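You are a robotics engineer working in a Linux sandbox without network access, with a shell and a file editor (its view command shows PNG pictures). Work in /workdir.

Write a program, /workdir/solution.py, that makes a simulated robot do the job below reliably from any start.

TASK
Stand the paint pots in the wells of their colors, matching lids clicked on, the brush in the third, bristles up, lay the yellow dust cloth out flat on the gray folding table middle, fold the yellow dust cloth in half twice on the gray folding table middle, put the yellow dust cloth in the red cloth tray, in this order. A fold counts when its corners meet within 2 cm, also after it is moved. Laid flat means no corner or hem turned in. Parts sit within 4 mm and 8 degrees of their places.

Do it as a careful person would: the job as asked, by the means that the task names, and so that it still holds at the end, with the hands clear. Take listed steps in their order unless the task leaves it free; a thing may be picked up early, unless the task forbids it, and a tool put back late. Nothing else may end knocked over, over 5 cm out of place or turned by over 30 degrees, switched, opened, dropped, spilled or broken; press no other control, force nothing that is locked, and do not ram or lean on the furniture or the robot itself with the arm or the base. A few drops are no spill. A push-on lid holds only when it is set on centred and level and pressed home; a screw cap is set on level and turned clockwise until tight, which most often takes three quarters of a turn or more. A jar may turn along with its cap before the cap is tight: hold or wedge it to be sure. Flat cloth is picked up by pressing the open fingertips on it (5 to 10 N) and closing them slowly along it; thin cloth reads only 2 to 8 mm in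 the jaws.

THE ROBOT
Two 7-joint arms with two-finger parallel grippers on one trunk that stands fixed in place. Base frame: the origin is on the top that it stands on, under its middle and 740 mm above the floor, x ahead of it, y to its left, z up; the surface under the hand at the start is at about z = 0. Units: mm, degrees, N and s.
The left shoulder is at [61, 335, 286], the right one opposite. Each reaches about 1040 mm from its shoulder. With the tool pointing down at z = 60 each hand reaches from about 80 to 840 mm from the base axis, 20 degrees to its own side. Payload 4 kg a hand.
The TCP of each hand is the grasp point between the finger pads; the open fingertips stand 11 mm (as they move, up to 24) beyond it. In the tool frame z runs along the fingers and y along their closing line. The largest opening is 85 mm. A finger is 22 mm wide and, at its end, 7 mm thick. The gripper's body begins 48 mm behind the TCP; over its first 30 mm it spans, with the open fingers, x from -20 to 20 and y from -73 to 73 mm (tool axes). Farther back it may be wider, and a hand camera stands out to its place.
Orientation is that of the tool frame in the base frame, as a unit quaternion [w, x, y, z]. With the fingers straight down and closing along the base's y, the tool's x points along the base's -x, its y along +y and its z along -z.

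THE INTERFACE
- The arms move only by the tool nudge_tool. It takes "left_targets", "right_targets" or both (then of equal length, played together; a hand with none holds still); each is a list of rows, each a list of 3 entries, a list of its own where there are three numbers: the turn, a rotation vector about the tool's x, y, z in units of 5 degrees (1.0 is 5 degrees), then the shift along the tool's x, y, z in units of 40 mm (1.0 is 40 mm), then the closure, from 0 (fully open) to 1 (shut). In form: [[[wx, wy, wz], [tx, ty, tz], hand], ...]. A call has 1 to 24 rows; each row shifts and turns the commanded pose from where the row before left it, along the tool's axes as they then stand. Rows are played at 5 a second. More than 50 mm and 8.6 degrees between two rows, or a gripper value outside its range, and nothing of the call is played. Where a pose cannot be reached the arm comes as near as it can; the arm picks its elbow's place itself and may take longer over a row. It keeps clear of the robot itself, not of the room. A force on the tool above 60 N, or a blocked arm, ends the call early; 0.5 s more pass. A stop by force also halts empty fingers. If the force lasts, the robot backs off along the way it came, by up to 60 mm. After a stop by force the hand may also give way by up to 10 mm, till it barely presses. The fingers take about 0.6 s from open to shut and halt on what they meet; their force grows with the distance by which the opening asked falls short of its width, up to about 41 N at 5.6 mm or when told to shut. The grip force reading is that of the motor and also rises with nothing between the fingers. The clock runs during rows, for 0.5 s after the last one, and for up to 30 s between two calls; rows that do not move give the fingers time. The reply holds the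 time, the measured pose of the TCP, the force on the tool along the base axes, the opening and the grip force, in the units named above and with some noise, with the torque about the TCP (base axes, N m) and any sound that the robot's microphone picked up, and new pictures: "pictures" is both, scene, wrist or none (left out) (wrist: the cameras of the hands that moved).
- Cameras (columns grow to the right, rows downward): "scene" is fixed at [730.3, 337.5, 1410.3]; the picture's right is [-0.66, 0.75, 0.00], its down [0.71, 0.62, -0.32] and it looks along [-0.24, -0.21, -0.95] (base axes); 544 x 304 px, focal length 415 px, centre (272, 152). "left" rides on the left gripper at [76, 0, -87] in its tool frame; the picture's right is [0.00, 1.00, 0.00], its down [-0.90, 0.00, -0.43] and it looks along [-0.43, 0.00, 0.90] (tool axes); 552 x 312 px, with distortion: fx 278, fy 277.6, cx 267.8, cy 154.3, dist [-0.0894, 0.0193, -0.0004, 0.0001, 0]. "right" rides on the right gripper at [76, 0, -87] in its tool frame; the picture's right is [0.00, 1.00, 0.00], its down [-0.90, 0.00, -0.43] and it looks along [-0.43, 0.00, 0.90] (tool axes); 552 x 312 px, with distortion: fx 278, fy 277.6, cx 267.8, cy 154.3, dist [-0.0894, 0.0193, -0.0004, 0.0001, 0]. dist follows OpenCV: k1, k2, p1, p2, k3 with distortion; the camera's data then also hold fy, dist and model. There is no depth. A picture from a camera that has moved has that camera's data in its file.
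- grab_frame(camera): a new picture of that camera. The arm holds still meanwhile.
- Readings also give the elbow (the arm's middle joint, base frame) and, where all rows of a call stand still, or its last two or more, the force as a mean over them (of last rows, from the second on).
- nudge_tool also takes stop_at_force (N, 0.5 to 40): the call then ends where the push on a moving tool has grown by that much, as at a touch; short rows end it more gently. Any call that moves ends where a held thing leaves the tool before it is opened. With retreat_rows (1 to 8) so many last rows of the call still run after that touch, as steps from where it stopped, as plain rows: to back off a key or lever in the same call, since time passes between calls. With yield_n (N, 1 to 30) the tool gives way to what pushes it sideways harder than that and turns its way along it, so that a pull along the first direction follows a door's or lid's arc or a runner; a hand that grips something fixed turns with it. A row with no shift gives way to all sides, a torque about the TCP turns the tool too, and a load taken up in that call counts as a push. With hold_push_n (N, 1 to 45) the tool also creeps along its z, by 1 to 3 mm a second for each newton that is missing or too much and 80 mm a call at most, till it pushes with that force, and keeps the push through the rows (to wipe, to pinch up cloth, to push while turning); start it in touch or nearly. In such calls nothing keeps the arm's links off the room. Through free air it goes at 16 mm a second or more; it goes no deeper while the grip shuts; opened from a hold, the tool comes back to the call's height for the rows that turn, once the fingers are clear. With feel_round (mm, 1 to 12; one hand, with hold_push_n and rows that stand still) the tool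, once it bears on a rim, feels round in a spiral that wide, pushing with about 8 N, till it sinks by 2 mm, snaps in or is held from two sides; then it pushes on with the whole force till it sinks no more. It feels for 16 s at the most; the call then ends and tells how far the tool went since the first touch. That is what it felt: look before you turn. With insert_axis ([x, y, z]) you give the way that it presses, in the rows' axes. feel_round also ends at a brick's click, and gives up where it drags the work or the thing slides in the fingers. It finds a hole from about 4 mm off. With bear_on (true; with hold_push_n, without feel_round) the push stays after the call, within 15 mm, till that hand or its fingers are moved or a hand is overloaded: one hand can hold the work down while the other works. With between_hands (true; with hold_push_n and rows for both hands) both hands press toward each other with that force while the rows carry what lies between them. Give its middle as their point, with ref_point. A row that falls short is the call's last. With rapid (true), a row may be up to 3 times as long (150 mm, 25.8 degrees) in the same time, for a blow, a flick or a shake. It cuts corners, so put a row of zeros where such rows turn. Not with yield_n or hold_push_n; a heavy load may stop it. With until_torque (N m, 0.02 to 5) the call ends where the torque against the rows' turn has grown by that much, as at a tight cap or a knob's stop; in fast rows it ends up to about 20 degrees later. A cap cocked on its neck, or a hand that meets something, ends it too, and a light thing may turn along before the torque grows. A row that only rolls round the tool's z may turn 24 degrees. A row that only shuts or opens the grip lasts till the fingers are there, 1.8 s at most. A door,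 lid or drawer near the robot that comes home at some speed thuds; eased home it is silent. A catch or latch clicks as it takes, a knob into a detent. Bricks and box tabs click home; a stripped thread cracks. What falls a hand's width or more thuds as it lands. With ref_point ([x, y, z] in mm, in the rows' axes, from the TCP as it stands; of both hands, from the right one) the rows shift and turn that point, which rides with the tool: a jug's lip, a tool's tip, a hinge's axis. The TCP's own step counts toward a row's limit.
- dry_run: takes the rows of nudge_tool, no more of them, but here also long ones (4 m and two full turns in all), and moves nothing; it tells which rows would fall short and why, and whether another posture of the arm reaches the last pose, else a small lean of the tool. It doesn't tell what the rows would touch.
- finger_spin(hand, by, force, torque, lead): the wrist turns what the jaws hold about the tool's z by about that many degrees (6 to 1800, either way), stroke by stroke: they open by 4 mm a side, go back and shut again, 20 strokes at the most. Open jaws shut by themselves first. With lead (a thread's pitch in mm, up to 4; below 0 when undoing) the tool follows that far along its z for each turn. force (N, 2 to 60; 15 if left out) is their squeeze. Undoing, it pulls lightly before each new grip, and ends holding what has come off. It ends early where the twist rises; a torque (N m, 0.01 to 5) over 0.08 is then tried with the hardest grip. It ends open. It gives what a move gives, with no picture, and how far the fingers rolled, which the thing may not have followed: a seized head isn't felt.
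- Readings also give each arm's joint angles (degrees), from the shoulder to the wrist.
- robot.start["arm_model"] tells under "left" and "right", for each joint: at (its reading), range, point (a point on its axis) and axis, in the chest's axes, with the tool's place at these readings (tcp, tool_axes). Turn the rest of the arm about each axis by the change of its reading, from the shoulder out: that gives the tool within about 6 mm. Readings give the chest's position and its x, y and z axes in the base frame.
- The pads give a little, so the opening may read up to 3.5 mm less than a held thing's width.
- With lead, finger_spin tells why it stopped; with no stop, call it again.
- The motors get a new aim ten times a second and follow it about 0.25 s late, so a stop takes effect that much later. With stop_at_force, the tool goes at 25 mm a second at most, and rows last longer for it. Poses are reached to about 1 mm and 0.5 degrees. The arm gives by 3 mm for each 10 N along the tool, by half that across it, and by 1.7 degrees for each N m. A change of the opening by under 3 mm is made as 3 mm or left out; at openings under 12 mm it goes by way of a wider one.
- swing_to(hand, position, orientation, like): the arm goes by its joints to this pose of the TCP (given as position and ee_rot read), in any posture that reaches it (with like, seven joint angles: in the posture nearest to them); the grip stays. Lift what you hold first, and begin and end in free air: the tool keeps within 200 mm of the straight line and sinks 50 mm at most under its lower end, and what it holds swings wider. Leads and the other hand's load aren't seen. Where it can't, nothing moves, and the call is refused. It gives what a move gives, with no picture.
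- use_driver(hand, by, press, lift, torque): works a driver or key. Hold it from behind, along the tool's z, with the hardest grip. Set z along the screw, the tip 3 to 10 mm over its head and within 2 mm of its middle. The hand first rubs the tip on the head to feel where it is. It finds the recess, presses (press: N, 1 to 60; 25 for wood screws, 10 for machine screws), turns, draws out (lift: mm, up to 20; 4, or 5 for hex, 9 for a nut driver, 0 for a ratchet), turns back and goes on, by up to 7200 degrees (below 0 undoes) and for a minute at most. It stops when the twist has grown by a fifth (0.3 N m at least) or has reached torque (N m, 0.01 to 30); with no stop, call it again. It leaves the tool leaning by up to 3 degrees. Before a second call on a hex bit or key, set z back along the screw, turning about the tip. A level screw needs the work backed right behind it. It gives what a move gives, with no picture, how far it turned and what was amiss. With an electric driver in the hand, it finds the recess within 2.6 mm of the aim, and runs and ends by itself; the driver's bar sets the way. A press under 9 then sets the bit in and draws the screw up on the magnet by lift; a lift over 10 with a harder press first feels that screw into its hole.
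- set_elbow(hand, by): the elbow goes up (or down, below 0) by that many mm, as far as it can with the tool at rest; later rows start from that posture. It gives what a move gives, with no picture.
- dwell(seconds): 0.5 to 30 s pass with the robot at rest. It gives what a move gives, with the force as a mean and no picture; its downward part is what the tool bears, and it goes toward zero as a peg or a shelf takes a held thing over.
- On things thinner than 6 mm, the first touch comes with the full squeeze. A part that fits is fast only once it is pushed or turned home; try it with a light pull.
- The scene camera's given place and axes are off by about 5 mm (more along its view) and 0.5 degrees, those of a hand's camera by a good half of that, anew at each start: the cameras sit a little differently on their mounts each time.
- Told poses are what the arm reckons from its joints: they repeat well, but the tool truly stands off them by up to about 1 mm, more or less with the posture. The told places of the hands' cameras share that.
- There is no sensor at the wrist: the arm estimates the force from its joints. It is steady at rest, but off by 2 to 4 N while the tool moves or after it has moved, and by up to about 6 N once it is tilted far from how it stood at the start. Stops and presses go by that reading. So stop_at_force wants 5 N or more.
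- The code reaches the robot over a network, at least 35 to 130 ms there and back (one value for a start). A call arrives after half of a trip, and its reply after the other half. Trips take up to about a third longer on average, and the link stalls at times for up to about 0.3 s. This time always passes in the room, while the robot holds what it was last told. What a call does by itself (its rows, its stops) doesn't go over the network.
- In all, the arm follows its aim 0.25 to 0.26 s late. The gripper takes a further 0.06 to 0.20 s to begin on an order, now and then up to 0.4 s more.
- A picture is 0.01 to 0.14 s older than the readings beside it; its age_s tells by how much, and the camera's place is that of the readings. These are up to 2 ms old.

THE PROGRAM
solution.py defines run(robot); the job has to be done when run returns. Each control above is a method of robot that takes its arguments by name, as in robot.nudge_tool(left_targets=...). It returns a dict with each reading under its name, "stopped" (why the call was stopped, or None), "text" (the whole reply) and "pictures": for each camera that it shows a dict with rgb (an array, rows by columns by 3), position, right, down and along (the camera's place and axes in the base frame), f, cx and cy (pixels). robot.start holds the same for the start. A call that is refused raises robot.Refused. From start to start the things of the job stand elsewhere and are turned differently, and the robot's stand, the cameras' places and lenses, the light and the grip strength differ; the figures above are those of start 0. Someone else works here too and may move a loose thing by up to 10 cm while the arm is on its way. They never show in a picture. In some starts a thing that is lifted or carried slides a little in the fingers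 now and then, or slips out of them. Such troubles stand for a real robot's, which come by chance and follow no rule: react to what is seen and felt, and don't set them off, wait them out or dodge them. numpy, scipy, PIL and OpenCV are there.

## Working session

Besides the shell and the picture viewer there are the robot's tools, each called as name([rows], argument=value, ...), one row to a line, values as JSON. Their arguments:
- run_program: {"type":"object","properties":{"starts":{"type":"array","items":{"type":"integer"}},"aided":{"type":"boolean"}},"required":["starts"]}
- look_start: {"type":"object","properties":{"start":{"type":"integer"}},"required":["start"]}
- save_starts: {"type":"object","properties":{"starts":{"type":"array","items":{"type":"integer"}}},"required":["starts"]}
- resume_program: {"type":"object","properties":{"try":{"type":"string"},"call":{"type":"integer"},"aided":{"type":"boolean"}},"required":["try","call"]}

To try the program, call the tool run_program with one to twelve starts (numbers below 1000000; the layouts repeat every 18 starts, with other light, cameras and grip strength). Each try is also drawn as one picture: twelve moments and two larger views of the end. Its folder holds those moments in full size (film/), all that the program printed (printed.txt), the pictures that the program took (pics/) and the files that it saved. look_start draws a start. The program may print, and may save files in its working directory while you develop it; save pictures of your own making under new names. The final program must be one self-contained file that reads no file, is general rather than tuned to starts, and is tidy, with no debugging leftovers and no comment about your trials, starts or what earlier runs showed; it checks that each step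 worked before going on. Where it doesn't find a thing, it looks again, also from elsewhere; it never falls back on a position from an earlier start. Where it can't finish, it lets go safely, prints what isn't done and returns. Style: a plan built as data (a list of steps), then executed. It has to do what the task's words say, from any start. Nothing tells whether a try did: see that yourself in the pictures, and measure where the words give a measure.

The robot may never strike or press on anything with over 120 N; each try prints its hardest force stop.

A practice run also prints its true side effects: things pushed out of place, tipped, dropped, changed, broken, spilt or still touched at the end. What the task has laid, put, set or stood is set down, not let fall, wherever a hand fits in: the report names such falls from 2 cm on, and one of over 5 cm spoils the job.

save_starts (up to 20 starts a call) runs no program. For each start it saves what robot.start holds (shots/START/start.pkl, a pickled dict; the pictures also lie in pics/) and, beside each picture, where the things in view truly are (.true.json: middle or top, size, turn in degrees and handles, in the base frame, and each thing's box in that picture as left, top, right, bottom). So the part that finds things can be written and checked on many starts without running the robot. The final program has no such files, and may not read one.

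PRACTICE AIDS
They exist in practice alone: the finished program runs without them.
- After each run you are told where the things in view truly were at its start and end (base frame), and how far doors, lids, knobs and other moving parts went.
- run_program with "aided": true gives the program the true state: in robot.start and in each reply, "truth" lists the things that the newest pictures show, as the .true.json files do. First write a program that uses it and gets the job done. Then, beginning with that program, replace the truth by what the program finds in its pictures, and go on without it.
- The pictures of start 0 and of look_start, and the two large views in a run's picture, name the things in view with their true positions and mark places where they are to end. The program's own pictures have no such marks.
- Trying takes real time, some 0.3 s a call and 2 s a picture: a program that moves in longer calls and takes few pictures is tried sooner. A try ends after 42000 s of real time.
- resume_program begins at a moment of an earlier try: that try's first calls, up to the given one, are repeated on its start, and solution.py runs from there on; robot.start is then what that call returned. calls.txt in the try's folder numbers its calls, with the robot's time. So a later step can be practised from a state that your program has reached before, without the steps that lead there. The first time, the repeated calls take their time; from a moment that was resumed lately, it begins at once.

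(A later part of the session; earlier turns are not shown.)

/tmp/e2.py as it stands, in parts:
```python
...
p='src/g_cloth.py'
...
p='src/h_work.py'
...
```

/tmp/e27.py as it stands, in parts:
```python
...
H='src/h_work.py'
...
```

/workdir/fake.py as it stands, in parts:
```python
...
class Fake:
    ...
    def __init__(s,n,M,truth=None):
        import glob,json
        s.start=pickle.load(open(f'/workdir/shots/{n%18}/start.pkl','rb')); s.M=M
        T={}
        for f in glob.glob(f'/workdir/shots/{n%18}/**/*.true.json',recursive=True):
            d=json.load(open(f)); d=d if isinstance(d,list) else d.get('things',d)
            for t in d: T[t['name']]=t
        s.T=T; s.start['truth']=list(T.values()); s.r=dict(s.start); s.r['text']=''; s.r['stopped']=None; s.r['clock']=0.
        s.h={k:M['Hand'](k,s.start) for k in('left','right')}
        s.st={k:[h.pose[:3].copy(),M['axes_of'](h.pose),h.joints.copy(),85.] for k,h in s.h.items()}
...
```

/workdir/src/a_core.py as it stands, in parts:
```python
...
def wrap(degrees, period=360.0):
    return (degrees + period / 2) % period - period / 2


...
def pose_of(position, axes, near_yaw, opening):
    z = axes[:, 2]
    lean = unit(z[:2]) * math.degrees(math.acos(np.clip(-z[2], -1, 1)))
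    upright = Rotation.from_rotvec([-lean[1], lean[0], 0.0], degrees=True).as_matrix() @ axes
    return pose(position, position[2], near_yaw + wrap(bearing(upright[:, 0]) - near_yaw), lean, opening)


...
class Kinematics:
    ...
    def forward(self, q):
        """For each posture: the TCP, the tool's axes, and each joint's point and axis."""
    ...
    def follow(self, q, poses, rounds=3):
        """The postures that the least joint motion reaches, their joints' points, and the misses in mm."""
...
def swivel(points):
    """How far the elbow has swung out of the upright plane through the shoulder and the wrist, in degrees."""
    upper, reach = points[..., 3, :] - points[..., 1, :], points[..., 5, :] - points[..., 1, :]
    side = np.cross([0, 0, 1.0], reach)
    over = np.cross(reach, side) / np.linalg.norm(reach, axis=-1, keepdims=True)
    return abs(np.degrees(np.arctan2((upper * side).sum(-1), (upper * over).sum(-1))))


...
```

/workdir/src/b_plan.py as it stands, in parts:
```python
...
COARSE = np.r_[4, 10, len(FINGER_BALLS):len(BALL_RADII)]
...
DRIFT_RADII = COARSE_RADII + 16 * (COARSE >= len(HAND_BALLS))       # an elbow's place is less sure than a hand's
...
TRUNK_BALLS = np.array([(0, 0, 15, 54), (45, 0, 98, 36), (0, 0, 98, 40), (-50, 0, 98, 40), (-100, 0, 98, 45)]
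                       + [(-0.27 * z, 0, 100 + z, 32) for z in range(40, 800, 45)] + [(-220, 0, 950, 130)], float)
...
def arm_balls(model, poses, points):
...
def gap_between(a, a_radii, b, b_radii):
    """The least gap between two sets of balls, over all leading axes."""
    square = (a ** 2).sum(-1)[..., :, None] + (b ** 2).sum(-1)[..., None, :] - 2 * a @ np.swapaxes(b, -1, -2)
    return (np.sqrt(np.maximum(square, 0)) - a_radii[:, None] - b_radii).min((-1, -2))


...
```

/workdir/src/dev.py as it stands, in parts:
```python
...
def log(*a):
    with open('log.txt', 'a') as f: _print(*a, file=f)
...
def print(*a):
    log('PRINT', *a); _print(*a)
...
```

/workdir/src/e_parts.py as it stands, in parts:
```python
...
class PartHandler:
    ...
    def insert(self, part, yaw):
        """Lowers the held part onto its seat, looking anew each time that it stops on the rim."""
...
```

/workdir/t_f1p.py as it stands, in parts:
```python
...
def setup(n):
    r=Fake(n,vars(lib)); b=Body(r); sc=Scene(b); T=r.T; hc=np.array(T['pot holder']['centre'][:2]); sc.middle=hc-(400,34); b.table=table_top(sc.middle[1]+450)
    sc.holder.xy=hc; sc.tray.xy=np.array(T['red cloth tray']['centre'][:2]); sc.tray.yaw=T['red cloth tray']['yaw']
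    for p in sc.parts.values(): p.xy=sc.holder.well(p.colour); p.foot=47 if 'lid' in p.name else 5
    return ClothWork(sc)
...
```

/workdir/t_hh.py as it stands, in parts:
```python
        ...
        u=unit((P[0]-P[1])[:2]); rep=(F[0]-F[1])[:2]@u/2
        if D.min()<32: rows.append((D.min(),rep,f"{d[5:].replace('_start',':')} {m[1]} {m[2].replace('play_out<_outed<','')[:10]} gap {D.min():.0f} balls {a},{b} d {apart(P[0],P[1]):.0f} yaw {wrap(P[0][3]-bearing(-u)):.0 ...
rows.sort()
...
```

```bash
cd /workdir && cat > /tmp/t_q6.py <<'E'
import sys,glob,re,collections; sys.path.insert(0,'/workdir')
from t_f1p import *
W=setup(126); b=W.body; H={'l':b.left,'r':b.right}
cnt=collections.Counter(); tot=collections.Counter(); rows=[]
for f in sorted(glob.glob('runs/030*/log.txt')+glob.glob('runs/028*/log.txt')):
    who=''; cur={}
    for l in open(f):
        if l.startswith('['): who=l.split()[1]; t=l.split()[0]; who=who.replace('play_out<_outed<','').split('<')[0]
        elif l.startswith('     l ') or l.startswith('     r '):
            q=np.array(l.split('| q')[1].split(),float); s=l.split()[0]; tot[who]+=1
            if q[5]<12: cnt[who]+=1
            h=H[s]; tt,A,pts,ax=h.model.forward(np.radians(q)[None]); p=pose_of(tt[0],A[0],0,2); balls=arm_balls(h.model,p[None],pts)[:,COARSE]
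            g=gap_between(balls,DRIFT_RADII,TRUNK_BALLS[:,:3],TRUNK_BALLS[:,3])[0]
            if g<12 or q[5]<5: rows.append(f'{f[5:-8]} {t} {who} {s} gap {g:.0f} sw {swivel(pts)[0]:.0f} q {q.astype(int)} at {tt[0].round()}')
print({k:(v,tot[k]) for k,v in cnt.items()}); print(len(rows)); 
last=None
for r in rows:
    k=r.split()[0]+r.split()[2]+r.split()[3]+r.split()[1][:3]
    if k!=last: print(r)
    last=k
E
python3 /tmp/t_q6.py | cut -c1-170 | head -70
```

```text
{'glide': (192, 1232), 'set_down': (22, 942), 'bear_down': (65, 1239), 'slide_jaws': (60, 1211), 'press': (30, 1448), 'travel': (4, 558), 'go': (4, 2485), 'look': (1, 960
295
028_start100 [210.4] glide l gap 214 sw 28 q [ -1  44 -41 130 -52 -14  -2] at [401.  54.  46.]
028_start100 [449.9] glide r gap 31 sw 16 q [ 59  39 -24 124  -9   1 -52] at [ 88. 124.  46.]
028_start100 [486.0] press l gap 6 sw 7 q [  66   31  -12  134    7   16 -100] at [112.  41.  38.]
028_start100 [489.1] bear_down l gap -5 sw 6 q [  70   33   -9  135    7   12 -101] at [108.  39.  25.]
028_start100 [495.7] slide_jaws l gap 1 sw 6 q [  69   33   -9  134    7   14 -101] at [114.  40.  26.]
028_start100 [496.9] rise_to l gap 7 sw 6 q [  68   29  -11  133    6   18 -100] at [111.  33.  49.]
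028_start100 [748.6] glide r gap 214 sw 5 q [ 50  36  10 130   0 -11  77] at [416. -42.  44.]
028_start100 [806.8] glide r gap 146 sw 12 q [ 57  42 -16 113 -22   0 -45] at [213. 198.  51.]
028_start100 [861.8] glide l gap 214 sw 15 q [  5  36 -25 134 -28 -10 -40] at [413. 119.  48.]
028_start100 [914.4] glide r gap 64 sw 4 q [ 75  37  -5 125   9  -9 -89] at [133. 155.  49.]
028_start100 [1064.2] glide l gap 40 sw 21 q [ 31  37 -35 138 -45   0   2] at [144.   1.  50.]
028_start100 [1072.9] slide_jaws l gap 3 sw 20 q [102  41  33 119 -40  36 -25] at [122. -31.  24.]
028_start100 [1120.6] glide r gap 81 sw 30 q [ 13  47 -42 137   8  -2 -36] at [182.  -5.  39.]
028_start101 [204.5] glide l gap 214 sw 11 q [ -8  32 -19 137 -13  -2 -54] at [406. 238.  47.]
028_start101 [593.4] glide l gap 214 sw 5 q [ 27  30  -9 136  10  -3   1] at [356.  97.  53.]
028_start101 [673.0] glide r gap 149 sw 2 q [ 76  45   4 109  20 -12  71] at [229. 270.  55.]
028_start101 [790.0] glide r gap 161 sw 1 q [ 73  43   0 106  -8   3 -81] at [230. 239.  51.]
028_start101 [868.5] glide l gap 214 sw 6 q [  7  29 -11 138 -20  -3 -56] at [399. 210.  55.]
028_start103 [223.6] glide r gap 214 sw 5 q [  48   38    9  124   -1   -8 -102] at [449. -23.  43.]
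028_start103 [295.0] glide r gap 87 sw 2 q [ 79  38   4 122  13  -8  75] at [184. 166.  48.]
028_start103 [359.9] glide r gap 71 sw 14 q [ 57  39 -21 127 -24 -12 -46] at [165. 135.  48.]
028_start103 [423.1] glide r gap 115 sw 3 q [ 69  39  -4 120 -11  -6 -75] at [213. 164.  45.]
028_start103 [474.9] glide l gap 214 sw 14 q [  4  38 -21 129  -2 -10 -61] at [467. 118.  50.]
028_start103 [533.0] glide l gap 34 sw 17 q [ 47  37 -28 134 -12  -9 -70] at [142. -74.  52.]
028_start103 [585.5] glide r gap 54 sw 6 q [ 70  37  -8 128  10 -11 -86] at [139. 133.  45.]
028_start103 [691.6] glide l gap 35 sw 23 q [ 38  39 -36 135 -40  -9 -24] at [149. -53.  49.]
028_start103 [847.3] press r gap 9 sw 8 q [ 64  39 -12 120  29  24  66] at [191.  24.  16.]
028_start103 [848.7] bear_down r gap 11 sw 9 q [ 63  40 -12 120  29  24  66] at [195.  17.   9.]
028_start103 [966.9] glide l gap 214 sw 11 q [ 24  36 -17 133 -20 -16 -45] at [403.  46.  51.]
028_start103 [1018.6] glide l gap 32 sw 17 q [ 47  37 -27 134  -6  -8 -60] at [142. -69.  49.]
028_start104 [209.7] glide l gap 214 sw 9 q [ 26  33 -14 136 -20 -12 -45] at [375.  72.  51.]
028_start104 [267.8] glide r gap 55 sw 12 q [ 65  39 -18 123  20  -5 -82] at [ 94. 157.  49.]
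028_start104 [327.8] glide l gap 214 sw 17 q [  0  36 -28 135 -31  -6 -35] at [390. 129.  47.]
028_start104 [635.7] glide l gap 214 sw 9 q [ 26  33 -15 137 -23 -13 -58] at [368.  74.  50.]
028_start104 [694.3] glide l gap 214 sw 16 q [  1  35 -26 135 -19  -4 -47] at [387. 131.  49.]
028_start104 [948.7] glide l gap 214 sw 6 q [ 30  32 -10 137 -10 -12 -72] at [368.  70.  53.]
028_start104 [1014.0] glide r gap 72 sw 8 q [ 68  38 -11 124   0  -8 -75] at [144. 156.  48.]
028_start104 [1071.9] glide l gap 214 sw 14 q [  4  34 -24 135 -13  -6 -54] at [397. 124.  54.]
028_start104 [1136.5] glide l gap 214 sw 16 q [  2  35 -26 135 -16  -4 -50] at [383. 124.  49.]
028_start105 [223.1] press r gap 9 sw 6 q [ 72  38  -9 114  11  30  87] at [139.  60.  34.]
028_start105 [251.8] glide l gap 214 sw 8 q [ 16  30 -14 137 -34  -2 -39] at [366. 139.  52.]
028_start105 [318.3] glide l gap 214 sw 9 q [ 13  30 -16 137 -43  -2 -28] at [369. 143.  54.]
028_start105 [349.2] press r gap 6 sw 11 q [ 66  36 -18 122  24  26 -57] at [125.  21.  35.]
028_start105 [350.3] press r gap -0 sw 11 q [ 68  38 -16 122  25  24 -58] at [124.  22.  21.]
028_start105 [351.7] bear_down r gap -0 sw 11 q [ 68  38 -16 122  25  23 -58] at [123.  28.  21.]
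028_start105 [358.2] slide_jaws r gap 3 sw 10 q [ 68  37 -16 122  25  24 -58] at [126.  27.  27.]
028_start105 [359.4] rise_to r gap 12 sw 11 q [ 66  34 -19 121  23  28 -56] at [123.  30.  51.]
028_start105 [539.2] glide l gap 214 sw 13 q [-16  32 -22 137 -39   4 -24] at [387. 249.  49.]
028_start105 [544.2] set_down l gap 214 sw 32 q [ -17   45  -47  124 -124  -39   50] at [384. 242.  31.]
028_start105 [545.7] bear_down l gap 214 sw 32 q [ -17   45  -46  124 -123  -38   49] at [389. 245.  28.]
028_start105 [547.8] slide_jaws l gap 214 sw 34 q [ -14   49  -46  117 -125  -43   52] at [416. 229.  19.]
028_start105 [549.4] set_down l gap 214 sw 35 q [ -22   39  -58  112 -139  -55   62] at [423. 225. 122.]
028_start105 [553.8] travel l gap 214 sw 36 q [ -25   37  -62  110 -142  -59   65] at [422. 226. 150.]
028_start105 [559.6] go l gap 82 sw 11 q [  39   -8  -52  105 -162  -89   68] at [139. 111. 368.]
028_start105 [561.2] look l gap 82 sw 11 q [  39   -8  -52  105 -162  -89   68] at [139. 111. 368.]
028_start105 [562.7] go l gap 129 sw 10 q [  37   -7  -46   96 -160  -94   79] at [180. 100. 417.]
028_start105 [624.2] glide r gap 214 sw 3 q [  45   40   -3  120    8  -10 -115] at [408.  72.  46.]
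028_start105 [730.6] glide l gap 214 sw 15 q [-21  33 -26 137 -16   4 -44] at [383. 256.  49.]
028_start105 [802.3] glide r gap 49 sw 2 q [ 92  38   5 117 -23   1 -66] at [ 87. 189.  50.]
028_start106 [211.2] glide l gap 214 sw 14 q [  0  33 -24 136 -22  -2 -41] at [383. 154.  51.]
028_start106 [415.1] press r gap 9 sw 2 q [ 89  40  -2 107   7  36  46] at [71. 96. 36.]
028_start106 [419.2] slide_jaws r gap 11 sw 2 q [ 90  41  -2 107   8  35  44] at [66. 98. 29.]
028_start106 [438.3] glide l gap 214 sw 11 q [  3  32 -20 133 -23   3 -40] at [393. 153.  55.]
028_start106 [443.6] set_down l gap 214 sw 32 q [  -3   46  -46  118 -126  -39   56] at [396. 146.  34.]
028_start106 [445.0] bear_down l gap 214 sw 32 q [  -3   47  -45  118 -126  -40   56] at [393. 158.  26.]
028_start106 [447.1] slide_jaws l gap 214 sw 34 q [   0   50  -45  111 -127  -44   58] at [422. 133.  23.]
028_start106 [448.6] set_down l gap 214 sw 36 q [  -7   42  -56  107 -139  -56   67] at [416. 131. 116.]
028_start106 [457.6] travel l gap 214 sw 36 q [  -9   39  -59  104 -142  -60   70] at [424. 128. 152.]
```

```bash
cd /workdir && cat > /tmp/t_q7.py <<'E'
import sys,glob,re,collections; sys.path.insert(0,'/workdir')
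from t_f1p import *
W=setup(126); b=W.body; H={'l':b.left,'r':b.right}
def st(h,q):
    tt,A,pts,ax=h.model.forward(np.radians(q)[None]); p=pose_of(tt[0],A[0],0,2); balls=arm_balls(h.model,p[None],pts)[:,COARSE]
    return swivel(pts)[0],gap_between(balls,DRIFT_RADII,TRUNK_BALLS[:,:3],TRUNK_BALLS[:,3])[0]
out=[]
for f in sorted(glob.glob('runs/030*/log.txt')+glob.glob('runs/028*/log.txt')+glob.glob('runs/027*/log.txt')):
    calls=[]
    for l in open(f):
        if l.startswith('['): calls.append([float(l.split()[0][1:-1]),l.split()[1].replace('play_out<_outed<','').split('<')[0],{}])
        elif (l.startswith('     l ') or l.startswith('     r ')) and calls: calls[-1][2][l.split()[0]]=(np.array(l.split('|')[0].split()[1:],float),np.array(l.split('| q')[1].split(),float))
    for a,c in zip(calls,calls[1:]):
        if a[1]=='glide' and c[1]=='set_down':
            for s in a[2]:
                if s not in c[2]: continue
                h=H[s]; (p0,q0),(p1,q1)=a[2][s],c[2][s]; p1=p1.copy(); p1[3]=p0[3]+wrap(p1[3]-p0[3])
                q=np.radians(q0)[None]
                for p in np.linspace(p0,p1,12)[1:]: q=h.model.follow(q,p[None],6)[0]
                out.append((f[5:-8],a[0],s,c[0]-a[0],q0,st(h,q0),q1,st(h,q1),np.degrees(q[0]),st(h,np.degrees(q[0]))))
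print(len(out))
for o in out:
    if o[7][0]>16 or o[9][0]>16 or min(o[7][1],o[9][1])<15: print(o[0],o[1],o[2],'%.1fs'%o[3],o[4].astype(int),'sw %.0f gap %.0f ->'%o[5],o[6].astype(int)[[0,2,4,5]],'sw %.0f gap %.0f | model'%o[7],o[8].astype(int)[[0,2,4,5]],'sw %.0f gap %.0f'%o[9])
r=[o for o in out if o[5][0]>9 and not o[0].startswith('027')]
print('raised',len(r),'mean after',np.mean([o[7][0] for o in r]),'model',np.mean([o[9][0] for o in r]), 'time',np.mean([o[3] for o in r]))
r=[o for o in out if o[5][0]<9]
print('not raised',len(r),'mean after',np.mean([o[7][0] for o in r]),'model',np.mean([o[9][0] for o in r]), 'time',np.mean([o[3] for o in r]))
E
python3 /tmp/t_q7.py | cut -c1-190
```

```text
631
027_start83 244.1 l 2.7s [176 -30 168 138  42  -2  71] sw 6 gap 214 -> [170 147  42  33] sw 21 gap 214 | model [174 153  34  30] sw 16 gap 214
027_start83 422.0 l 2.7s [ 12  30   9 136 -94  13  12] sw 4 gap 214 -> [ 42  40 -44  38] sw 25 gap 214 | model [ 39  37 -41  35] sw 23 gap 214
027_start83 570.3 l 2.8s [ -6  30 -12 137 -79   3  15] sw 7 gap 214 -> [ 39  37 -41  34] sw 22 gap 214 | model [ 37  35 -39  33] sw 21 gap 214
027_start83 722.0 l 2.9s [  57   34   28  138 -111   28   42] sw 15 gap 207 -> [ 75  45 -46  43] sw 30 gap 153 | model [ 73  42 -43  41] sw 28 gap 160
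027_start85 621.1 r 2.8s [ 61  42  24 114 -96  22  14] sw 15 gap 201 -> [ 69  43 -42  63] sw 35 gap 155 | model [ 69  43 -42  63] sw 36 gap 152
027_start85 724.6 l 3.3s [  28   36   12  130 -122   21   54] sw 6 gap 214 -> [   1  -46 -132  -52] sw 36 gap 214 | model [   0  -45 -132  -51] sw 36 gap 214
027_start86 211.3 l 2.7s [ 19  35 -26 136 -42 -17 -24] sw 16 gap 214 -> [ 61  30 -33  38] sw 19 gap 202 | model [ 62  32 -35  38] sw 21 gap 197
027_start86 534.7 r 3.2s [  92   41   18  116   45   -3 -156] sw 11 gap 90 -> [ 64 -17  17  51] sw 14 gap 162 | model [ 57 -29  29  53] sw 25 gap 160
027_start86 783.7 l 2.4s [ 49  47  -6  97  38  55 -51] sw 5 gap 214 -> [ 18 -24  25  37] sw 18 gap 214 | model [ 18 -23  24  36] sw 18 gap 214
027_start86 783.7 r 2.4s [  91   40   16  116   34   -2 -144] sw 9 gap 93 -> [ 66 -14  14  51] sw 12 gap 161 | model [ 61 -22  22  52] sw 19 gap 159
027_start89 228.8 l 7.9s [ -3  41 -39 133 -52 -12  -1] sw 25 gap 214 -> [ 22 -24  28  36] sw 17 gap 214 | model [ 60  33 -34  38] sw 21 gap 201
027_start89 545.5 r 3.0s [ 21  46 -36 117 -76  -9   6] sw 26 gap 214 -> [ 65  30 -39  60] sw 23 gap 176 | model [  21  -56 -134  -62] sw 50 gap 214
027_start89 667.3 r 2.4s [  75   40    3  116   34   -4 -123] sw 1 gap 129 -> [ 64 -18  18  52] sw 15 gap 168 | model [ 60 -25  25  53] sw 21 gap 169
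027_start89 795.9 l 2.0s [ 29  37 -36 139 -26   1 -16] sw 22 gap 35 -> [ 78   5 -12  23] sw 2 gap 15 | model [ 82  10 -18  24] sw 5 gap 16
027_start89 844.3 l 3.2s [  41   34   24  137 -112   25   27] sw 12 gap 214 -> [ 59  42 -44  43] sw 28 gap 202 | model [ 58  40 -42  41] sw 27 gap 204
027_start90 267.7 l 3.1s [ -4  38 -37 136 -56 -11 -11] sw 23 gap 214 -> [ 60  38 -41  39] sw 24 gap 202 | model [ 57  34 -36  36] sw 21 gap 209
027_start90 398.5 l 5.8s [ -70  -41 -124  135  -89   30  -13] sw 34 gap 8 -> [ -82 -135  -49   42] sw 30 gap 30 | model [ -75 -123  -57   49] sw 41 gap -15
027_start90 655.7 r 2.8s [ 68  41 -22 119  45  53 -80] sw 15 gap 52 -> [ 35 -32  47  22] sw 19 gap 83 | model [ 36 -30  46  21] sw 18 gap 82
027_start90 655.7 l 2.8s [ -4  37 -33 135 -50  -8 -15] sw 20 gap 214 -> [ 54  31 -34  36] sw 19 gap 214 | model [ 52  30 -33  35] sw 19 gap 214
027_start90 717.8 r 2.4s [  84   41   12  112   30    0 -137] sw 7 gap 124 -> [ 66 -11  10  53] sw 10 gap 172 | model [ 60 -20  19  54] sw 17 gap 187
027_start90 772.6 r 2.3s [ 71  40 -18 119  42  51 -77] sw 12 gap 49 -> [ 39 -27  44  19] sw 16 gap 80 | model [ 39 -26  43  18] sw 16 gap 83
027_start91 807.9 r 2.2s [ 73  42 -16 113  40  53 107] sw 11 gap 22 -> [ 42 -26  38  22] sw 16 gap 77 | model [ 41 -26  37  21] sw 16 gap 77
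027_start92 487.3 r 2.5s [ 71  40 -18 119  42  51 -77] sw 12 gap 49 -> [ 38 -28  44  19] sw 17 gap 77 | model [ 38 -26  42  18] sw 16 gap 81
027_start92 557.7 l 4.3s [  60   31  -12  136   40   -4 -139] sw 7 gap 30 -> [ 44 -48  52  43] sw 35 gap 23 | model [ 55 -27  32  32] sw 19 gap 28
027_start92 557.7 r 4.3s [ 58  63 -14  57  35  80 132] sw 14 gap 188 -> [ 36 -28  26  53] sw 24 gap 214 | model [ 35 -27  25  52] sw 23 gap 214
027_start93 212.6 r 2.0s [ 56  45 -32 115  53  60 100] sw 23 gap 68 -> [ 24 -43  53  32] sw 28 gap 118 | model [ 24 -42  52  31] sw 28 gap 119
027_start93 276.7 l 3.1s [  1  39 -38 137 -52 -19 -20] sw 24 gap 214 -> [ 63  42 -43  42] sw 28 gap 192 | model [ 60  38 -40  40] sw 25 gap 199
027_start93 382.7 l 2.4s [ 23  44 -44 138 -59  -2  19] sw 30 gap 23 -> [ 85  18 -32  36] sw 10 gap 16 | model [ 83  16 -30  35] sw 9 gap 14
027_start93 470.6 l 6.5s [ 63  34  -5 131 -89  17  20] sw 4 gap 23 -> [110  43 -44  43] sw 29 gap -5 | model [104  33 -35  38] sw 22 gap 26
027_start93 572.8 l 2.0s [ 36  48 -20  98  35  65 -76] sw 16 gap 214 -> [ 11 -29  36  29] sw 19 gap 214 | model [ 11 -28  35  28] sw 19 gap 214
027_start93 628.6 l 2.3s [ 28  48 -28 103  42  65  84] sw 21 gap 203 -> [  2 -36  46  30] sw 24 gap 214 | model [  2 -35  45  29] sw 23 gap 214
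027_start93 685.7 l 2.2s [ 35  46 -16 102  34  61 -73] sw 12 gap 214 -> [  8 -27  34  26] sw 18 gap 214 | model [  9 -25  32  25] sw 17 gap 214
027_start94 212.4 l 2.3s [ 45  32 -20 138  14  -4 106] sw 12 gap 13 -> [65 -7 11 28] sw 5 gap 3 | model [64 -8 11 27] sw 6 gap 4
027_start94 291.2 l 10.6s [174 -57 108 119  64  79 -99] sw 55 gap 214 -> [153 118  66  51] sw 46 gap 214 | model [148 104  72  65] sw 62 gap 214
027_start94 432.7 r 3.2s [ 72  41 -17 116  41  53 -75] sw 12 gap 52 -> [ 40 -27  41  20] sw 17 gap 80 | model [ 40 -26  40  20] sw 16 gap 79
027_start94 432.7 l 3.2s [-14  40 -43 136 -67 -12   6] sw 27 gap 214 -> [   0  -45 -129  -42] sw 32 gap 214 | model [ 54  34 -38  35] sw 21 gap 214
027_start94 698.9 r 2.5s [ 66  43 -25 115  46  56 -94] sw 18 gap 51 -> [ 36 -33  48  24] sw 21 gap 90 | model [ 35 -32  48  23] sw 21 gap 90
027_start94 756.8 r 3.4s [ 66  43 -26 115  46  57 -80] sw 18 gap 52 -> [ 35 -35  50  25] sw 22 gap 78 | model [ 35 -33  48  23] sw 21 gap 79
027_start94 756.8 l 3.4s [  27   32   13  137 -103   22   38] sw 6 gap 214 -> [ 57  38 -42  38] sw 24 gap 210 | model [ 56  37 -40  37] sw 24 gap 212
027_start95 250.3 r 3.2s [ 51  46 -36 118  48  61  89] sw 26 gap 60 -> [ 22 -40  61  26] sw 25 gap 118 | model [ 22 -39  60  25] sw 25 gap 113
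027_start95 250.3 l 3.2s [  7  43 -38 127 -52 -15  -7] sw 26 gap 214 -> [ 68  41 -39  49] sw 30 gap 169 | model [ 66  37 -36  47] sw 27 gap 177
027_start95 369.6 l 2.3s [ 44  41 -34 131  55  53 -95] sw 23 gap 130 -> [  8 -39  64  22] sw 24 gap 174 | model [  8 -38  64  21] sw 23 gap 172
027_start96 245.8 l 3.1s [-12  40 -44 137 -65 -15   0] sw 28 gap 214 -> [   2  -44 -130  -42] sw 31 gap 214 | model [   0  -46 -127  -43] sw 34 gap 214
027_start96 320.6 r 2.5s [ 72  42 -17 115  40  53 -75] sw 12 gap 48 -> [ 40 -27  39  22] sw 16 gap 84 | model [ 40 -27  39  21] sw 17 gap 82
027_start96 320.6 l 2.5s [ -5  36 -31 136 -39  -6 -23] sw 19 gap 214 -> [ 50  27 -31  33] sw 16 gap 214 | model [ 47  24 -27  31] sw 14 gap 214
027_start96 379.2 l 3.1s [ 27  32  13 137 -99  21  36] sw 6 gap 214 -> [ 56  39 -43  38] sw 24 gap 212 | model [ 55  37 -41  37] sw 24 gap 214
027_start96 436.5 r 2.8s [ 68  43 -23 115  44  56 -78] sw 16 gap 50 -> [ 37 -32  46  23] sw 20 gap 78 | model [ 37 -31  45  22] sw 19 gap 80
027_start96 436.5 l 2.8s [-12  39 -41 136 -68 -11   6] sw 26 gap 214 -> [  -1  -47 -126  -43] sw 34 gap 214 | model [ 53  34 -38  34] sw 21 gap 214
027_start96 639.5 r 2.8s [ 66  43 -27 116  47  57 -82] sw 19 gap 48 -> [ 35 -36  51  25] sw 23 gap 75 | model [ 35 -34  50  24] sw 22 gap 77
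027_start96 639.5 l 2.8s [  20   31    4  137 -104   18   41] sw 1 gap 214 -> [   3  -40 -133  -40] sw 28 gap 214 | model [ 54  35 -38  36] sw 22 gap 214
027_start96 714.8 r 3.0s [ 68  43 -24 115  44  56 -79] sw 17 gap 45 -> [ 38 -31  47  22] sw 19 gap 77 | model [ 37 -30  47  22] sw 19 gap 78
027_start96 714.8 l 3.0s [-10  38 -37 136 -61  -8   0] sw 23 gap 214 -> [ 54  36 -39  36] sw 22 gap 214 | model [ 52  33 -36  35] sw 20 gap 214
027_start96 812.0 l 3.0s [  32   32   19  137 -100   25   36] sw 9 gap 214 -> [ 58  41 -44  39] sw 26 gap 207 | model [ 57  40 -43  38] sw 25 gap 209
027_start96 896.2 l 3.1s [ -9  38 -36 136 -59  -8  -3] sw 22 gap 214 -> [ 57  39 -42  37] sw 24 gap 210 | model [ 53  32 -36  34] sw 20 gap 214
028_start100 210.4 l 8.5s [ -1  44 -41 130 -52 -14  -2] sw 28 gap 214 -> [ 20 -30  33  42] sw 22 gap 214 | model [ 61  34 -35  43] sw 24 gap 194
028_start100 1064.2 l 5.3s [ 31  37 -35 138 -45   0   2] sw 21 gap 40 -> [100  34 -40  32] sw 20 gap 18 | model [ 91  21 -27  28] sw 12 gap 15
028_start101 204.5 l 6.9s [ -8  32 -19 137 -13  -2 -54] sw 11 gap 214 -> [-12 -40  47  38] sw 27 gap 214 | model [21  8 -9 26] sw 4 gap 214
028_start101 980.2 r 4.2s [  64   44  -11  105   64    6 -148] sw 8 gap 179 -> [ 59 -31  30  64] sw 28 gap 186 | model [ 55 -40  39  66] sw 37 gap 195
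028_start103 533.0 l 5.8s [ 47  37 -28 134 -12  -9 -70] sw 17 gap 34 -> [ 55 -36  41  42] sw 26 gap 41 | model [ 85   9 -10  33] sw 5 gap 38
028_start103 691.6 l 7.2s [ 38  39 -36 135 -40  -9 -24] sw 23 gap 35 -> [ 50 -43  48  42] sw 31 gap 31 | model [ 96  25 -28  34] sw 16 gap 31
028_start104 267.8 r 6.3s [ 65  39 -18 123  20  -5 -82] sw 12 gap 55 -> [ 66 -36  38  51] sw 29 gap 80 | model [ 77 -14  16  44] sw 12 gap 82
028_start105 539.2 l 5.0s [-16  32 -22 137 -39   4 -24] sw 13 gap 214 -> [ -17  -47 -124  -39] sw 32 gap 214 | model [ 29  19 -25  25] sw 10 gap 214
028_start105 730.6 r 5.0s [ 77  39 -10 118  45  46 -64] sw 7 gap 60 -> [ 39 -28  35  25] sw 18 gap 90 | model [ 39 -27  35  24] sw 17 gap 92
028_start105 892.4 l 2.5s [-10  30 -10 138 -70  10  10] sw 6 gap 214 -> [ 38  35 -41  31] sw 20 gap 214 | model [ 35  30 -36  29] sw 17 gap 214
028_start105 979.2 r 2.8s [ 74  44  -9 106  43  51 -55] sw 7 gap 108 -> [ 40 -28  31  33] sw 20 gap 143 | model [ 40 -27  30  33] sw 19 gap 141
028_start105 979.2 l 2.8s [-11  32   5 135 -85  22  38] sw 2 gap 214 -> [ 32  42 -44  37] sw 26 gap 214 | model [ 28  35 -39  34] sw 22 gap 214
028_start106 211.2 l 5.8s [  0  33 -24 136 -22  -2 -41] sw 14 gap 214 -> [  7 -31  38  35] sw 21 gap 214 | model [ 38  14 -15  29] sw 8 gap 214
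028_start106 354.7 l 4.2s [ -2  34 -18 127 -28  13 -30] sw 11 gap 214 -> [ 44  28 -36  30] sw 17 gap 214 | model [ 32  12 -16  25] sw 6 gap 214
028_start106 438.3 l 5.3s [  3  32 -20 133 -23   3 -40] sw 11 gap 214 -> [  -3  -46 -126  -39] sw 32 gap 214 | model [ 35  11 -16  25] sw 6 gap 214
028_start106 884.8 l 7.5s [ 37  37 -33 135  -6   1 -56] sw 20 gap 30 -> [100  33 -37  41] sw 21 gap 19 | model [74 -2 -1 33] sw 2 gap 22
028_start106 1105.8 l 8.5s [ 31  41 -41 136 -60  -4  13] sw 27 gap 24 -> [ 53 -38  39  41] sw 27 gap 12 | model [ 97  27 -30  37] sw 16 gap 8
028_start106 1174.8 r 5.3s [  69   39   20  124    2   -6 -118] sw 12 gap 182 -> [ 63  27 -28  48] sw 19 gap 187 | model [45 -1  0 43] sw 2 gap 214
028_start106 1174.8 l 5.3s [ 42  33  -9 141  54  33 -42] sw 6 gap 214 -> [ -5 -28  46  19] sw 17 gap 214 | model [ -4 -26  44  17] sw 15 gap 214
028_start107 211.3 l 7.0s [ -2  41 -40 134 -51 -14  -4] sw 26 gap 214 -> [ 31 -12  15  34] sw 9 gap 214 | model [ 61  34 -35  39] sw 22 gap 197
028_start107 674.8 r 2.4s [  84   42   10  111   39    2 -146] sw 6 gap 119 -> [ 63 -17  17  55] sw 15 gap 181 | model [ 59 -25  24  56] sw 22 gap 190
028_start107 954.1 l 4.1s [  96   34   25  135   39  -11 -148] sw 13 gap 49 -> [66 -9 10 34] sw 7 gap 72 | model [ 53 -27  30  37] sw 20 gap 71
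028_start108 239.0 l 5.7s [ 16  32 -18 135 -30  -4 -44] sw 10 gap 214 -> [ 18 -26  31  34] sw 18 gap 214 | model [ 49  19 -22  31] sw 11 gap 214
028_start108 353.2 l 7.4s [-10  36 -30 134 -31  -2 -25] sw 18 gap 214 -> [ -4 -45  51  43] sw 33 gap 214 | model [ 39  19 -21  31] sw 11 gap 214
028_start108 859.7 r 4.4s [  98   39   24  124   35   -7 -148] sw 14 gap 72 -> [74 -1  0 44] sw 2 gap 120 | model [ 60 -24  24  46] sw 19 gap 119
028_start108 1001.3 l 6.0s [ -67  -43 -124  137 -108   30   76] sw 35 gap -8 -> [ -78 -130  -51   48] sw 35 gap 2 | model [ -76 -126  -53   49] sw 38 gap -10
028_start108 1095.0 r 5.7s [ 65  53   0  77  26  53 -37] sw 1 gap 177 -> [ 40 -19  10  52] sw 17 gap 214 | model [ 39 -19  10  51] sw 17 gap 214
028_start109 203.8 l 5.9s [  1  33 -24 136 -37  -3 -27] sw 14 gap 214 -> [ 12 -25  31  32] sw 17 gap 214 | model [ 45  22 -26  30] sw 13 gap 214
028_start97 237.9 l 5.5s [ 12  33 -19 133  32  -1 -13] sw 11 gap 214 -> [  5 -44  50  40] sw 31 gap 214 | model [ 18 -22  27  29] sw 15 gap 214
028_start97 304.0 l 3.8s [ 47  46 -29 138  45  51 -75] sw 22 gap 132 -> [  4 -29  38  29] sw 19 gap 214 | model [ -2 -38  46  33] sw 26 gap 214
028_start98 825.7 l 7.2s [  38   36  -31  137  -15   -6 -137] sw 19 gap 26 -> [80  5 -6 28] sw 2 gap 15 | model [ 83  10 -12  28] sw 6 gap 17
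028_start99 227.3 l 5.7s [  7  36 -28 136 -35 -13 -37] sw 17 gap 214 -> [ 19 -25  30  35] sw 17 gap 214 | model [ 53  26 -29  34] sw 16 gap 214
028_start99 734.0 r 3.9s [ 26  39 -24 127 -29 -12 -42] sw 16 gap 214 -> [54  8 -8 42] sw 5 gap 214 | model [ 63  23 -23  44] sw 16 gap 188
028_start99 804.6 r 3.9s [ 81  34  28 141  72   9 -39] sw 15 gap 155 -> [ 10 -34  45  28] sw 22 gap 214 | model [ 14 -26  36  25] sw 17 gap 214
028_start99 804.6 l 3.9s [ 55  31   2 141  73  21 -35] sw 0 gap 183 -> [  2 -36  50  27] sw 23 gap 214 | model [  6 -29  42  23] sw 18 gap 214
028_start99 1100.2 r 4.9s [ 12  41 -32 129 -35 -13 -26] sw 21 gap 214 -> [41 -3  4 40] sw 3 gap 214 | model [ 60  27 -27  43] sw 19 gap 197
030_start123 300.1 r 2.1s [ 71  45   4 102  43  38 -29] sw 2 gap 166 -> [ 36 -23  22  45] sw 18 gap 214 | model [ 36 -22  21  44] sw 18 gap 214
030_start123 702.5 l 5.1s [ 53  36   6 118  38  25 -23] sw 3 gap 214 -> [ 16 -23  18  40] sw 17 gap 214 | model [ 16 -22  17  39] sw 17 gap 214
030_start123 702.5 r 5.1s [87 49 18 94 19 16 24] sw 13 gap 94 -> [ 57 -20  17  62] sw 19 gap 192 | model [ 61 -10   6  60] sw 10 gap 180
030_start123 1007.2 r 2.3s [ 78  39  -7 118  44  45 -62] sw 5 gap 69 -> [ 39 -26  33  26] sw 17 gap 102 | model [ 38 -25  32  25] sw 17 gap 103
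030_start123 1007.2 l 2.3s [ -9  30 -12 137 -65   9   3] sw 7 gap 214 -> [ 37  31 -37  30] sw 18 gap 214 | model [ 36  29 -35  29] sw 17 gap 214
030_start124 399.9 l 3.8s [172 -40 117 120  68  68 -82] sw 37 gap 214 -> [168  89  79  95] sw 74 gap 214 | model [173 115  67  63] sw 41 gap 214
030_start124 485.3 r 3.4s [ 40  39 -11 122 -35 -12 -71] sw 8 gap 214 -> [ 60  22 -23  50] sw 16 gap 194 | model [ 63  28 -28  51] sw 21 gap 183
030_start124 485.3 l 3.4s [ 29  30 -17 141  65  29 -46] sw 10 gap 214 -> [ -7 -32  53  21] sw 19 gap 214 | model [ -5 -30  51  19] sw 18 gap 214
030_start124 554.2 l 5.1s [ -1  34 -24 136  -4  -3 -58] sw 14 gap 214 -> [  8 -30  37  34] sw 20 gap 214 | model [31  3 -2 27] sw 1 gap 214
030_start125 223.4 l 6.5s [ -73  -44 -124  135 -107   25  156] sw 35 gap 0 -> [ -63 -113  -60   24] sw 31 gap 71 | model [ -63 -113  -59   22] sw 31 gap 71
030_start125 293.5 l 3.2s [ 52  50  -5  90  33  59 -48] sw 5 gap 214 -> [ 23 -22  22  38] sw 17 gap 214 | model [ 23 -21  21  38] sw 16 gap 214
030_start125 552.4 l 4.6s [ -3  38 -35 135 -49 -14 -17] sw 22 gap 214 -> [33  4 -4 32] sw 2 gap 214 | model [ 53  34 -36  39] sw 22 gap 214
030_start125 767.3 r 5.2s [ 61  36 -17 130  12  -6 -85] sw 11 gap 29 -> [ 58 -39  42  46] sw 30 gap 50 | model [76 -7  9 37] sw 6 gap 50
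030_start125 1042.7 l 7.5s [ 29  38 -37 139 -55  -2  13] sw 23 gap 42 -> [ 10 -57  -4  23] sw 21 gap 49 | model [ 44 -12 -39  29] sw 4 gap 51
030_start125 1101.0 l 4.3s [ 51  39 -26 138  52  47 -94] sw 17 gap 129 -> [  6 -33  47  22] sw 20 gap 191 | model [  3 -36  50  23] sw 22 gap 192
030_start126 218.8 l 7.3s [ -1  36 -29 135 -31  -6 -34] sw 18 gap 214 -> [  4 -41  47  41] sw 29 gap 214 | model [ 46  20 -22  31] sw 12 gap 214
030_start126 627.4 l 6.7s [  0  36 -30 136 -31  -7 -36] sw 18 gap 214 -> [  6 -40  45  40] sw 28 gap 214 | model [ 47  20 -22  32] sw 12 gap 214
030_start126 878.6 l 9.8s [ 38  37 -33 136 -12  -1 -52] sw 20 gap 25 -> [107  55 104 -50] sw 36 gap 6 | model [ 57 -15 -12  13] sw 10 gap 16
030_start126 1085.9 l 5.4s [ -66  -43 -122  133  -89   34  -18] sw 36 gap -9 -> [ -82 -138  -45   42] sw 29 gap 30 | model [ -72 -121  -57   53] sw 43 gap -38
030_start128 257.9 l 7.4s [ -6  42 -43 133 -61 -14   8] sw 28 gap 214 -> [ 15 -33  38  40] sw 24 gap 214 | model [ 61  36 -37  40] sw 24 gap 196
030_start128 691.6 l 3.4s [ 57  44  -5 104  49  44 -40] sw 4 gap 208 -> [ 23 -29  29  43] sw 22 gap 214 | model [ 22 -28  28  42] sw 21 gap 214
030_start128 750.8 r 6.1s [  92   40   20  119   43   -6 -154] sw 12 gap 94 -> [ 79  11 -11  49] sw 8 gap 128 | model [ 56 -29  29  52] sw 25 gap 154
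030_start128 816.2 l 3.4s [ 38  37 -24 138  63  44 -60] sw 15 gap 193 -> [ -4 -32  57  19] sw 19 gap 214 | model [ -5 -34  58  19] sw 20 gap 214
030_start128 902.0 l 5.4s [ -1  40 -35 133 -45  -9  -8] sw 23 gap 214 -> [ 27 -14  18  34] sw 10 gap 214 | model [ 56  29 -30  37] sw 18 gap 210
030_start128 963.3 l 3.5s [ 56  44  -6 104  49  44 -40] sw 5 gap 210 -> [ 22 -29  29  43] sw 22 gap 214 | model [ 22 -28  28  42] sw 22 gap 214
030_start128 963.3 r 3.5s [89 48 18 97 22 20 21] sw 12 gap 89 -> [ 58 -20  19  60] sw 18 gap 192 | model [63 -8  7 58] sw 8 gap 178
030_start128 1055.5 l 5.4s [  15   35  -17  126  -30    9 -118] sw 11 gap 214 -> [ 59  34 -38  45] sw 23 gap 202 | model [ 44  11 -17  38] sw 7 gap 214
030_start128 1122.6 l 2.9s [ 56  45  -6 104  49  44 -41] sw 5 gap 209 -> [ 22 -30  29  44] sw 23 gap 214 | model [ 22 -29  28  43] sw 22 gap 214
030_start128 1183.8 l 5.4s [  0  39 -34 133 -40  -8 -13] sw 22 gap 214 -> [ 28 -14  18  34] sw 10 gap 214 | model [ 55  26 -27  36] sw 17 gap 213
030_start129 231.1 r 5.2s [ 18  39 -30 132 -31 -15 -35] sw 19 gap 214 -> [42 -6  7 38] sw 5 gap 214 | model [ 63  26 -26  41] sw 17 gap 191
030_start129 385.9 r 4.7s [ 61  36 -19 129  -7  -7 -68] sw 12 gap 36 -> [ 68 -22  24  41] sw 16 gap 48 | model [86  5 -5 37] sw 3 gap 51
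030_start129 446.6 r 4.9s [ 62  36 -18 129  -2  -7 -73] sw 11 gap 35 -> [ 66 -25  28  41] sw 19 gap 51 | model [83  1 -1 37] sw 0 gap 51
030_start129 511.5 r 5.1s [ 64  36 -16 129   5  -6 -80] sw 10 gap 30 -> [ 61 -35  37  45] sw 27 gap 42 | model [80 -3  4 37] sw 3 gap 48
030_start129 630.9 r 4.7s [ 63  36 -18 129  -6  -8 -70] sw 11 gap 34 -> [ 68 -22  25  41] sw 16 gap 51 | model [85  4 -4 38] sw 2 gap 50
030_start129 691.5 l 6.3s [ 39  48 -15  98  32  63 -73] sw 12 gap 214 -> [ 19 -17  20  24] sw 11 gap 214 | model [ 14 -24  30  26] sw 16 gap 214
030_start129 691.5 r 6.3s [ 62  36 -18 129  -2  -6 -72] sw 11 gap 32 -> [ 65 -27  30  42] sw 20 gap 51 | model [83  1 -1 37] sw 0 gap 53
030_start129 829.2 r 5.1s [ 63  36 -17 129   1  -6 -75] sw 11 gap 32 -> [ 64 -30  33  43] sw 22 gap 46 | model [82  0  0 37] sw 1 gap 52
030_start129 889.7 r 4.7s [ 61  36 -19 129  -5  -7 -69] sw 12 gap 36 -> [ 69 -22  25  40] sw 16 gap 49 | model [85  4 -4 37] sw 2 gap 50
030_start129 952.1 r 4.9s [ 63  36 -17 129  -3  -6 -72] sw 11 gap 32 -> [ 66 -27  29  42] sw 20 gap 44 | model [84  2 -2 37] sw 1 gap 49
030_start129 1082.6 r 4.8s [ 63  36 -17 129  -4  -6 -71] sw 11 gap 33 -> [ 66 -26  29  41] sw 19 gap 50 | model [84  2 -2 37] sw 1 gap 49
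030_start130 361.9 l 5.7s [-12  40 -40 136 -55 -14  -5] sw 26 gap 214 -> [ 21 -10  13  31] sw 7 gap 214 | model [ 52  35 -38  37] sw 22 gap 214
030_start130 418.3 l 5.8s [ -6  37 -32 136 -38 -10 -23] sw 20 gap 214 -> [ 11 -24  29  34] sw 16 gap 214 | model [ 45  25 -29  33] sw 16 gap 214
030_start130 478.3 r 5.7s [ 46  40 -30 128 -21  -7 -31] sw 20 gap 54 -> [ 64 -25  28  42] sw 19 gap 81 | model [ 90  15 -15  39] sw 10 gap 79
030_start130 542.8 l 6.3s [ -4  36 -30 136 -31  -9 -31] sw 18 gap 214 -> [  4 -36  41  39] sw 25 gap 214 | model [ 43  21 -24  33] sw 13 gap 214
030_start130 696.1 r 8.0s [ 51  41 -26 122 -12  -3 -42] sw 18 gap 77 -> [ 58 -40  42  53] sw 32 gap 104 | model [86  8 -6 43] sw 5 gap 106
030_start130 916.8 l 6.6s [-10  39 -37 135 -50 -12 -10] sw 23 gap 214 -> [  8 -29  34  36] sw 20 gap 214 | model [ 50  33 -35  36] sw 21 gap 214
030_start130 1041.6 l 4.9s [ -9  38 -36 136 -46 -11 -15] sw 22 gap 214 -> [29  1  0 31] sw 0 gap 214 | model [ 49  30 -33  35] sw 19 gap 214
030_start131 239.6 l 3.8s [ 97  36  28 135  28 -15  43] sw 15 gap 45 -> [64 -9  9 37] sw 7 gap 95 | model [ 55 -23  24  39] sw 17 gap 94
030_start131 299.0 r 7.3s [ 88  43  53 137  66 -19 -13] sw 33 gap 105 -> [ 55  25 -30  36] sw 15 gap 214 | model [ 69  48 129 -46] sw 33 gap 167
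030_start131 365.3 r 7.6s [ 52  40 -26 125 -34 -11 -33] sw 17 gap 83 -> [ 61 -26  28  47] sw 20 gap 115 | model [ 93  26 -26  46] sw 19 gap 70
030_start131 742.1 l 8.0s [ 20  44 -49 138 -65 -12  26] sw 33 gap 57 -> [ 58 -22  30  30] sw 15 gap 37 | model [ 97  33 -36  32] sw 20 gap 38
030_start131 897.1 l 2.4s [ 43  45 -11 104  36  56 -64] sw 9 gap 214 -> [ 12 -26  31  28] sw 17 gap 214 | model [ 12 -24  29  27] sw 16 gap 214
030_start135 543.2 r 3.9s [  96   38   22  128   40  -15 -138] sw 13 gap 61 -> [ 72 -10  10  42] sw 8 gap 99 | model [ 58 -32  33  47] sw 25 gap 95
030_start135 679.5 r 2.4s [ 63  35  -8 138  71  35 -64] sw 6 gap 136 -> [  7 -39  54  27] sw 24 gap 195 | model [ 11 -31  46  22] sw 19 gap 199
030_start135 979.8 r 5.2s [ 23  41 -30 128 -27 -10 -45] sw 20 gap 190 -> [ 35 -23  15  42] sw 18 gap 214 | model [ 56  11 -20  42] sw 7 gap 207
030_start135 1047.8 r 7.4s [ 77  35  37 139  45  -5  11] sw 20 gap 165 -> [ 65  43 -49  39] sw 27 gap 189 | model [ 16 -25  30  30] sw 17 gap 214
030_start135 1047.8 l 7.4s [ 63  36  -8 139  62  38 -56] sw 6 gap 135 -> [  6 -31  55  19] sw 18 gap 212 | model [  9 -27  50  16] sw 16 gap 210
030_start135 1177.0 l 6.9s [ 28  44 -39 133 -53   3  11] sw 27 gap 32 -> [102  36 -41  45] sw 23 gap 13 | model [ 89  17 -25  38] sw 11 gap 16
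030_start136 211.9 r 6.3s [ 67  40 -14 117  43  50 110] sw 10 gap 75 -> [ 32 -27  38  23] sw 17 gap 130 | model [ 32 -27  38  22] sw 17 gap 127
030_start136 211.9 l 6.3s [ -2  38 -31 133 -35 -12 -29] sw 20 gap 214 -> [ 20 -14  18  35] sw 10 gap 214 | model [ 47  25 -27  37] sw 17 gap 214
030_start136 584.3 l 8.1s [  2  39 -28 127 -27  -2 -24] sw 18 gap 214 -> [  8 -43  49  47] sw 32 gap 214 | model [ 47  18 -17  35] sw 12 gap 214
030_start136 845.6 r 6.2s [ 61  38 -23 124  -3  -1 -59] sw 15 gap 37 -> [ 60 -47  48  53] sw 37 gap 51 | model [88  0  0 39] sw 0 gap 53
030_start136 1109.9 l 7.1s [ -5  39 -35 133 -50 -13 -13] sw 22 gap 214 -> [  8 -32  36  41] sw 23 gap 214 | model [ 52  34 -35  41] sw 23 gap 214
030_start136 1193.5 l 5.7s [ -2  38 -30 133 -36 -11 -27] sw 19 gap 214 -> [ 20 -13  16  36] sw 10 gap 214 | model [ 47  26 -27  38] sw 17 gap 214
030_start137 630.8 l 5.9s [-10  32 -21 137 -29  -3 -37] sw 12 gap 214 -> [ -6 -31  38  33] sw 21 gap 214 | model [ 28  18 -21  28] sw 10 gap 214
030_start137 1135.7 l 6.3s [-11  32 -21 136 -25  -2 -40] sw 12 gap 214 -> [-10 -36  43  36] sw 25 gap 214 | model [ 25  16 -18  28] sw 9 gap 214
030_start139 650.9 r 7.1s [ 19  47 -32 119 -15  -9 -50] sw 24 gap 214 -> [ 15 -58  45  56] sw 52 gap 214 | model [ 39  -6 -13  47] sw 6 gap 214
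030_start139 953.7 r 6.0s [ 60  38 -17 124 -26  -4 134] sw 11 gap 40 -> [ 57 -33  31  49] sw 26 gap 96 | model [ 85  14 -18  46] sw 10 gap 93
030_start139 1042.6 l 6.7s [ -70  -43 -132  132 -118   25    6] sw 30 gap -2 -> [-103 -175 -175  -18] sw 3 gap 65 | model [ -76 -136  -55   31] sw 30 gap 6
030_start139 1118.9 l 5.6s [  6  40 -32 132 -38 -18 -32] sw 21 gap 214 -> [40  8 -8 38] sw 5 gap 214 | model [ 55  32 -32  43] sw 22 gap 209
030_start139 1177.8 l 4.7s [  95   36   26  134   28  -16 -136] sw 14 gap 71 -> [66 -6  6 37] sw 5 gap 102 | model [ 54 -23  25  40] sw 18 gap 100
030_start139 1177.8 r 4.7s [ 54  52 -12  86  36  65 -55] sw 10 gap 209 -> [ 27 -27  29  39] sw 20 gap 214 | model [ 27 -26  27  38] sw 20 gap 214
raised 203 mean after 12.456650349877037 model 10.16682033482228 time 5.300985221674878
not raised 329 mean after 9.439487111407475 model 9.371890156278006 time 3.3610942249240128
```

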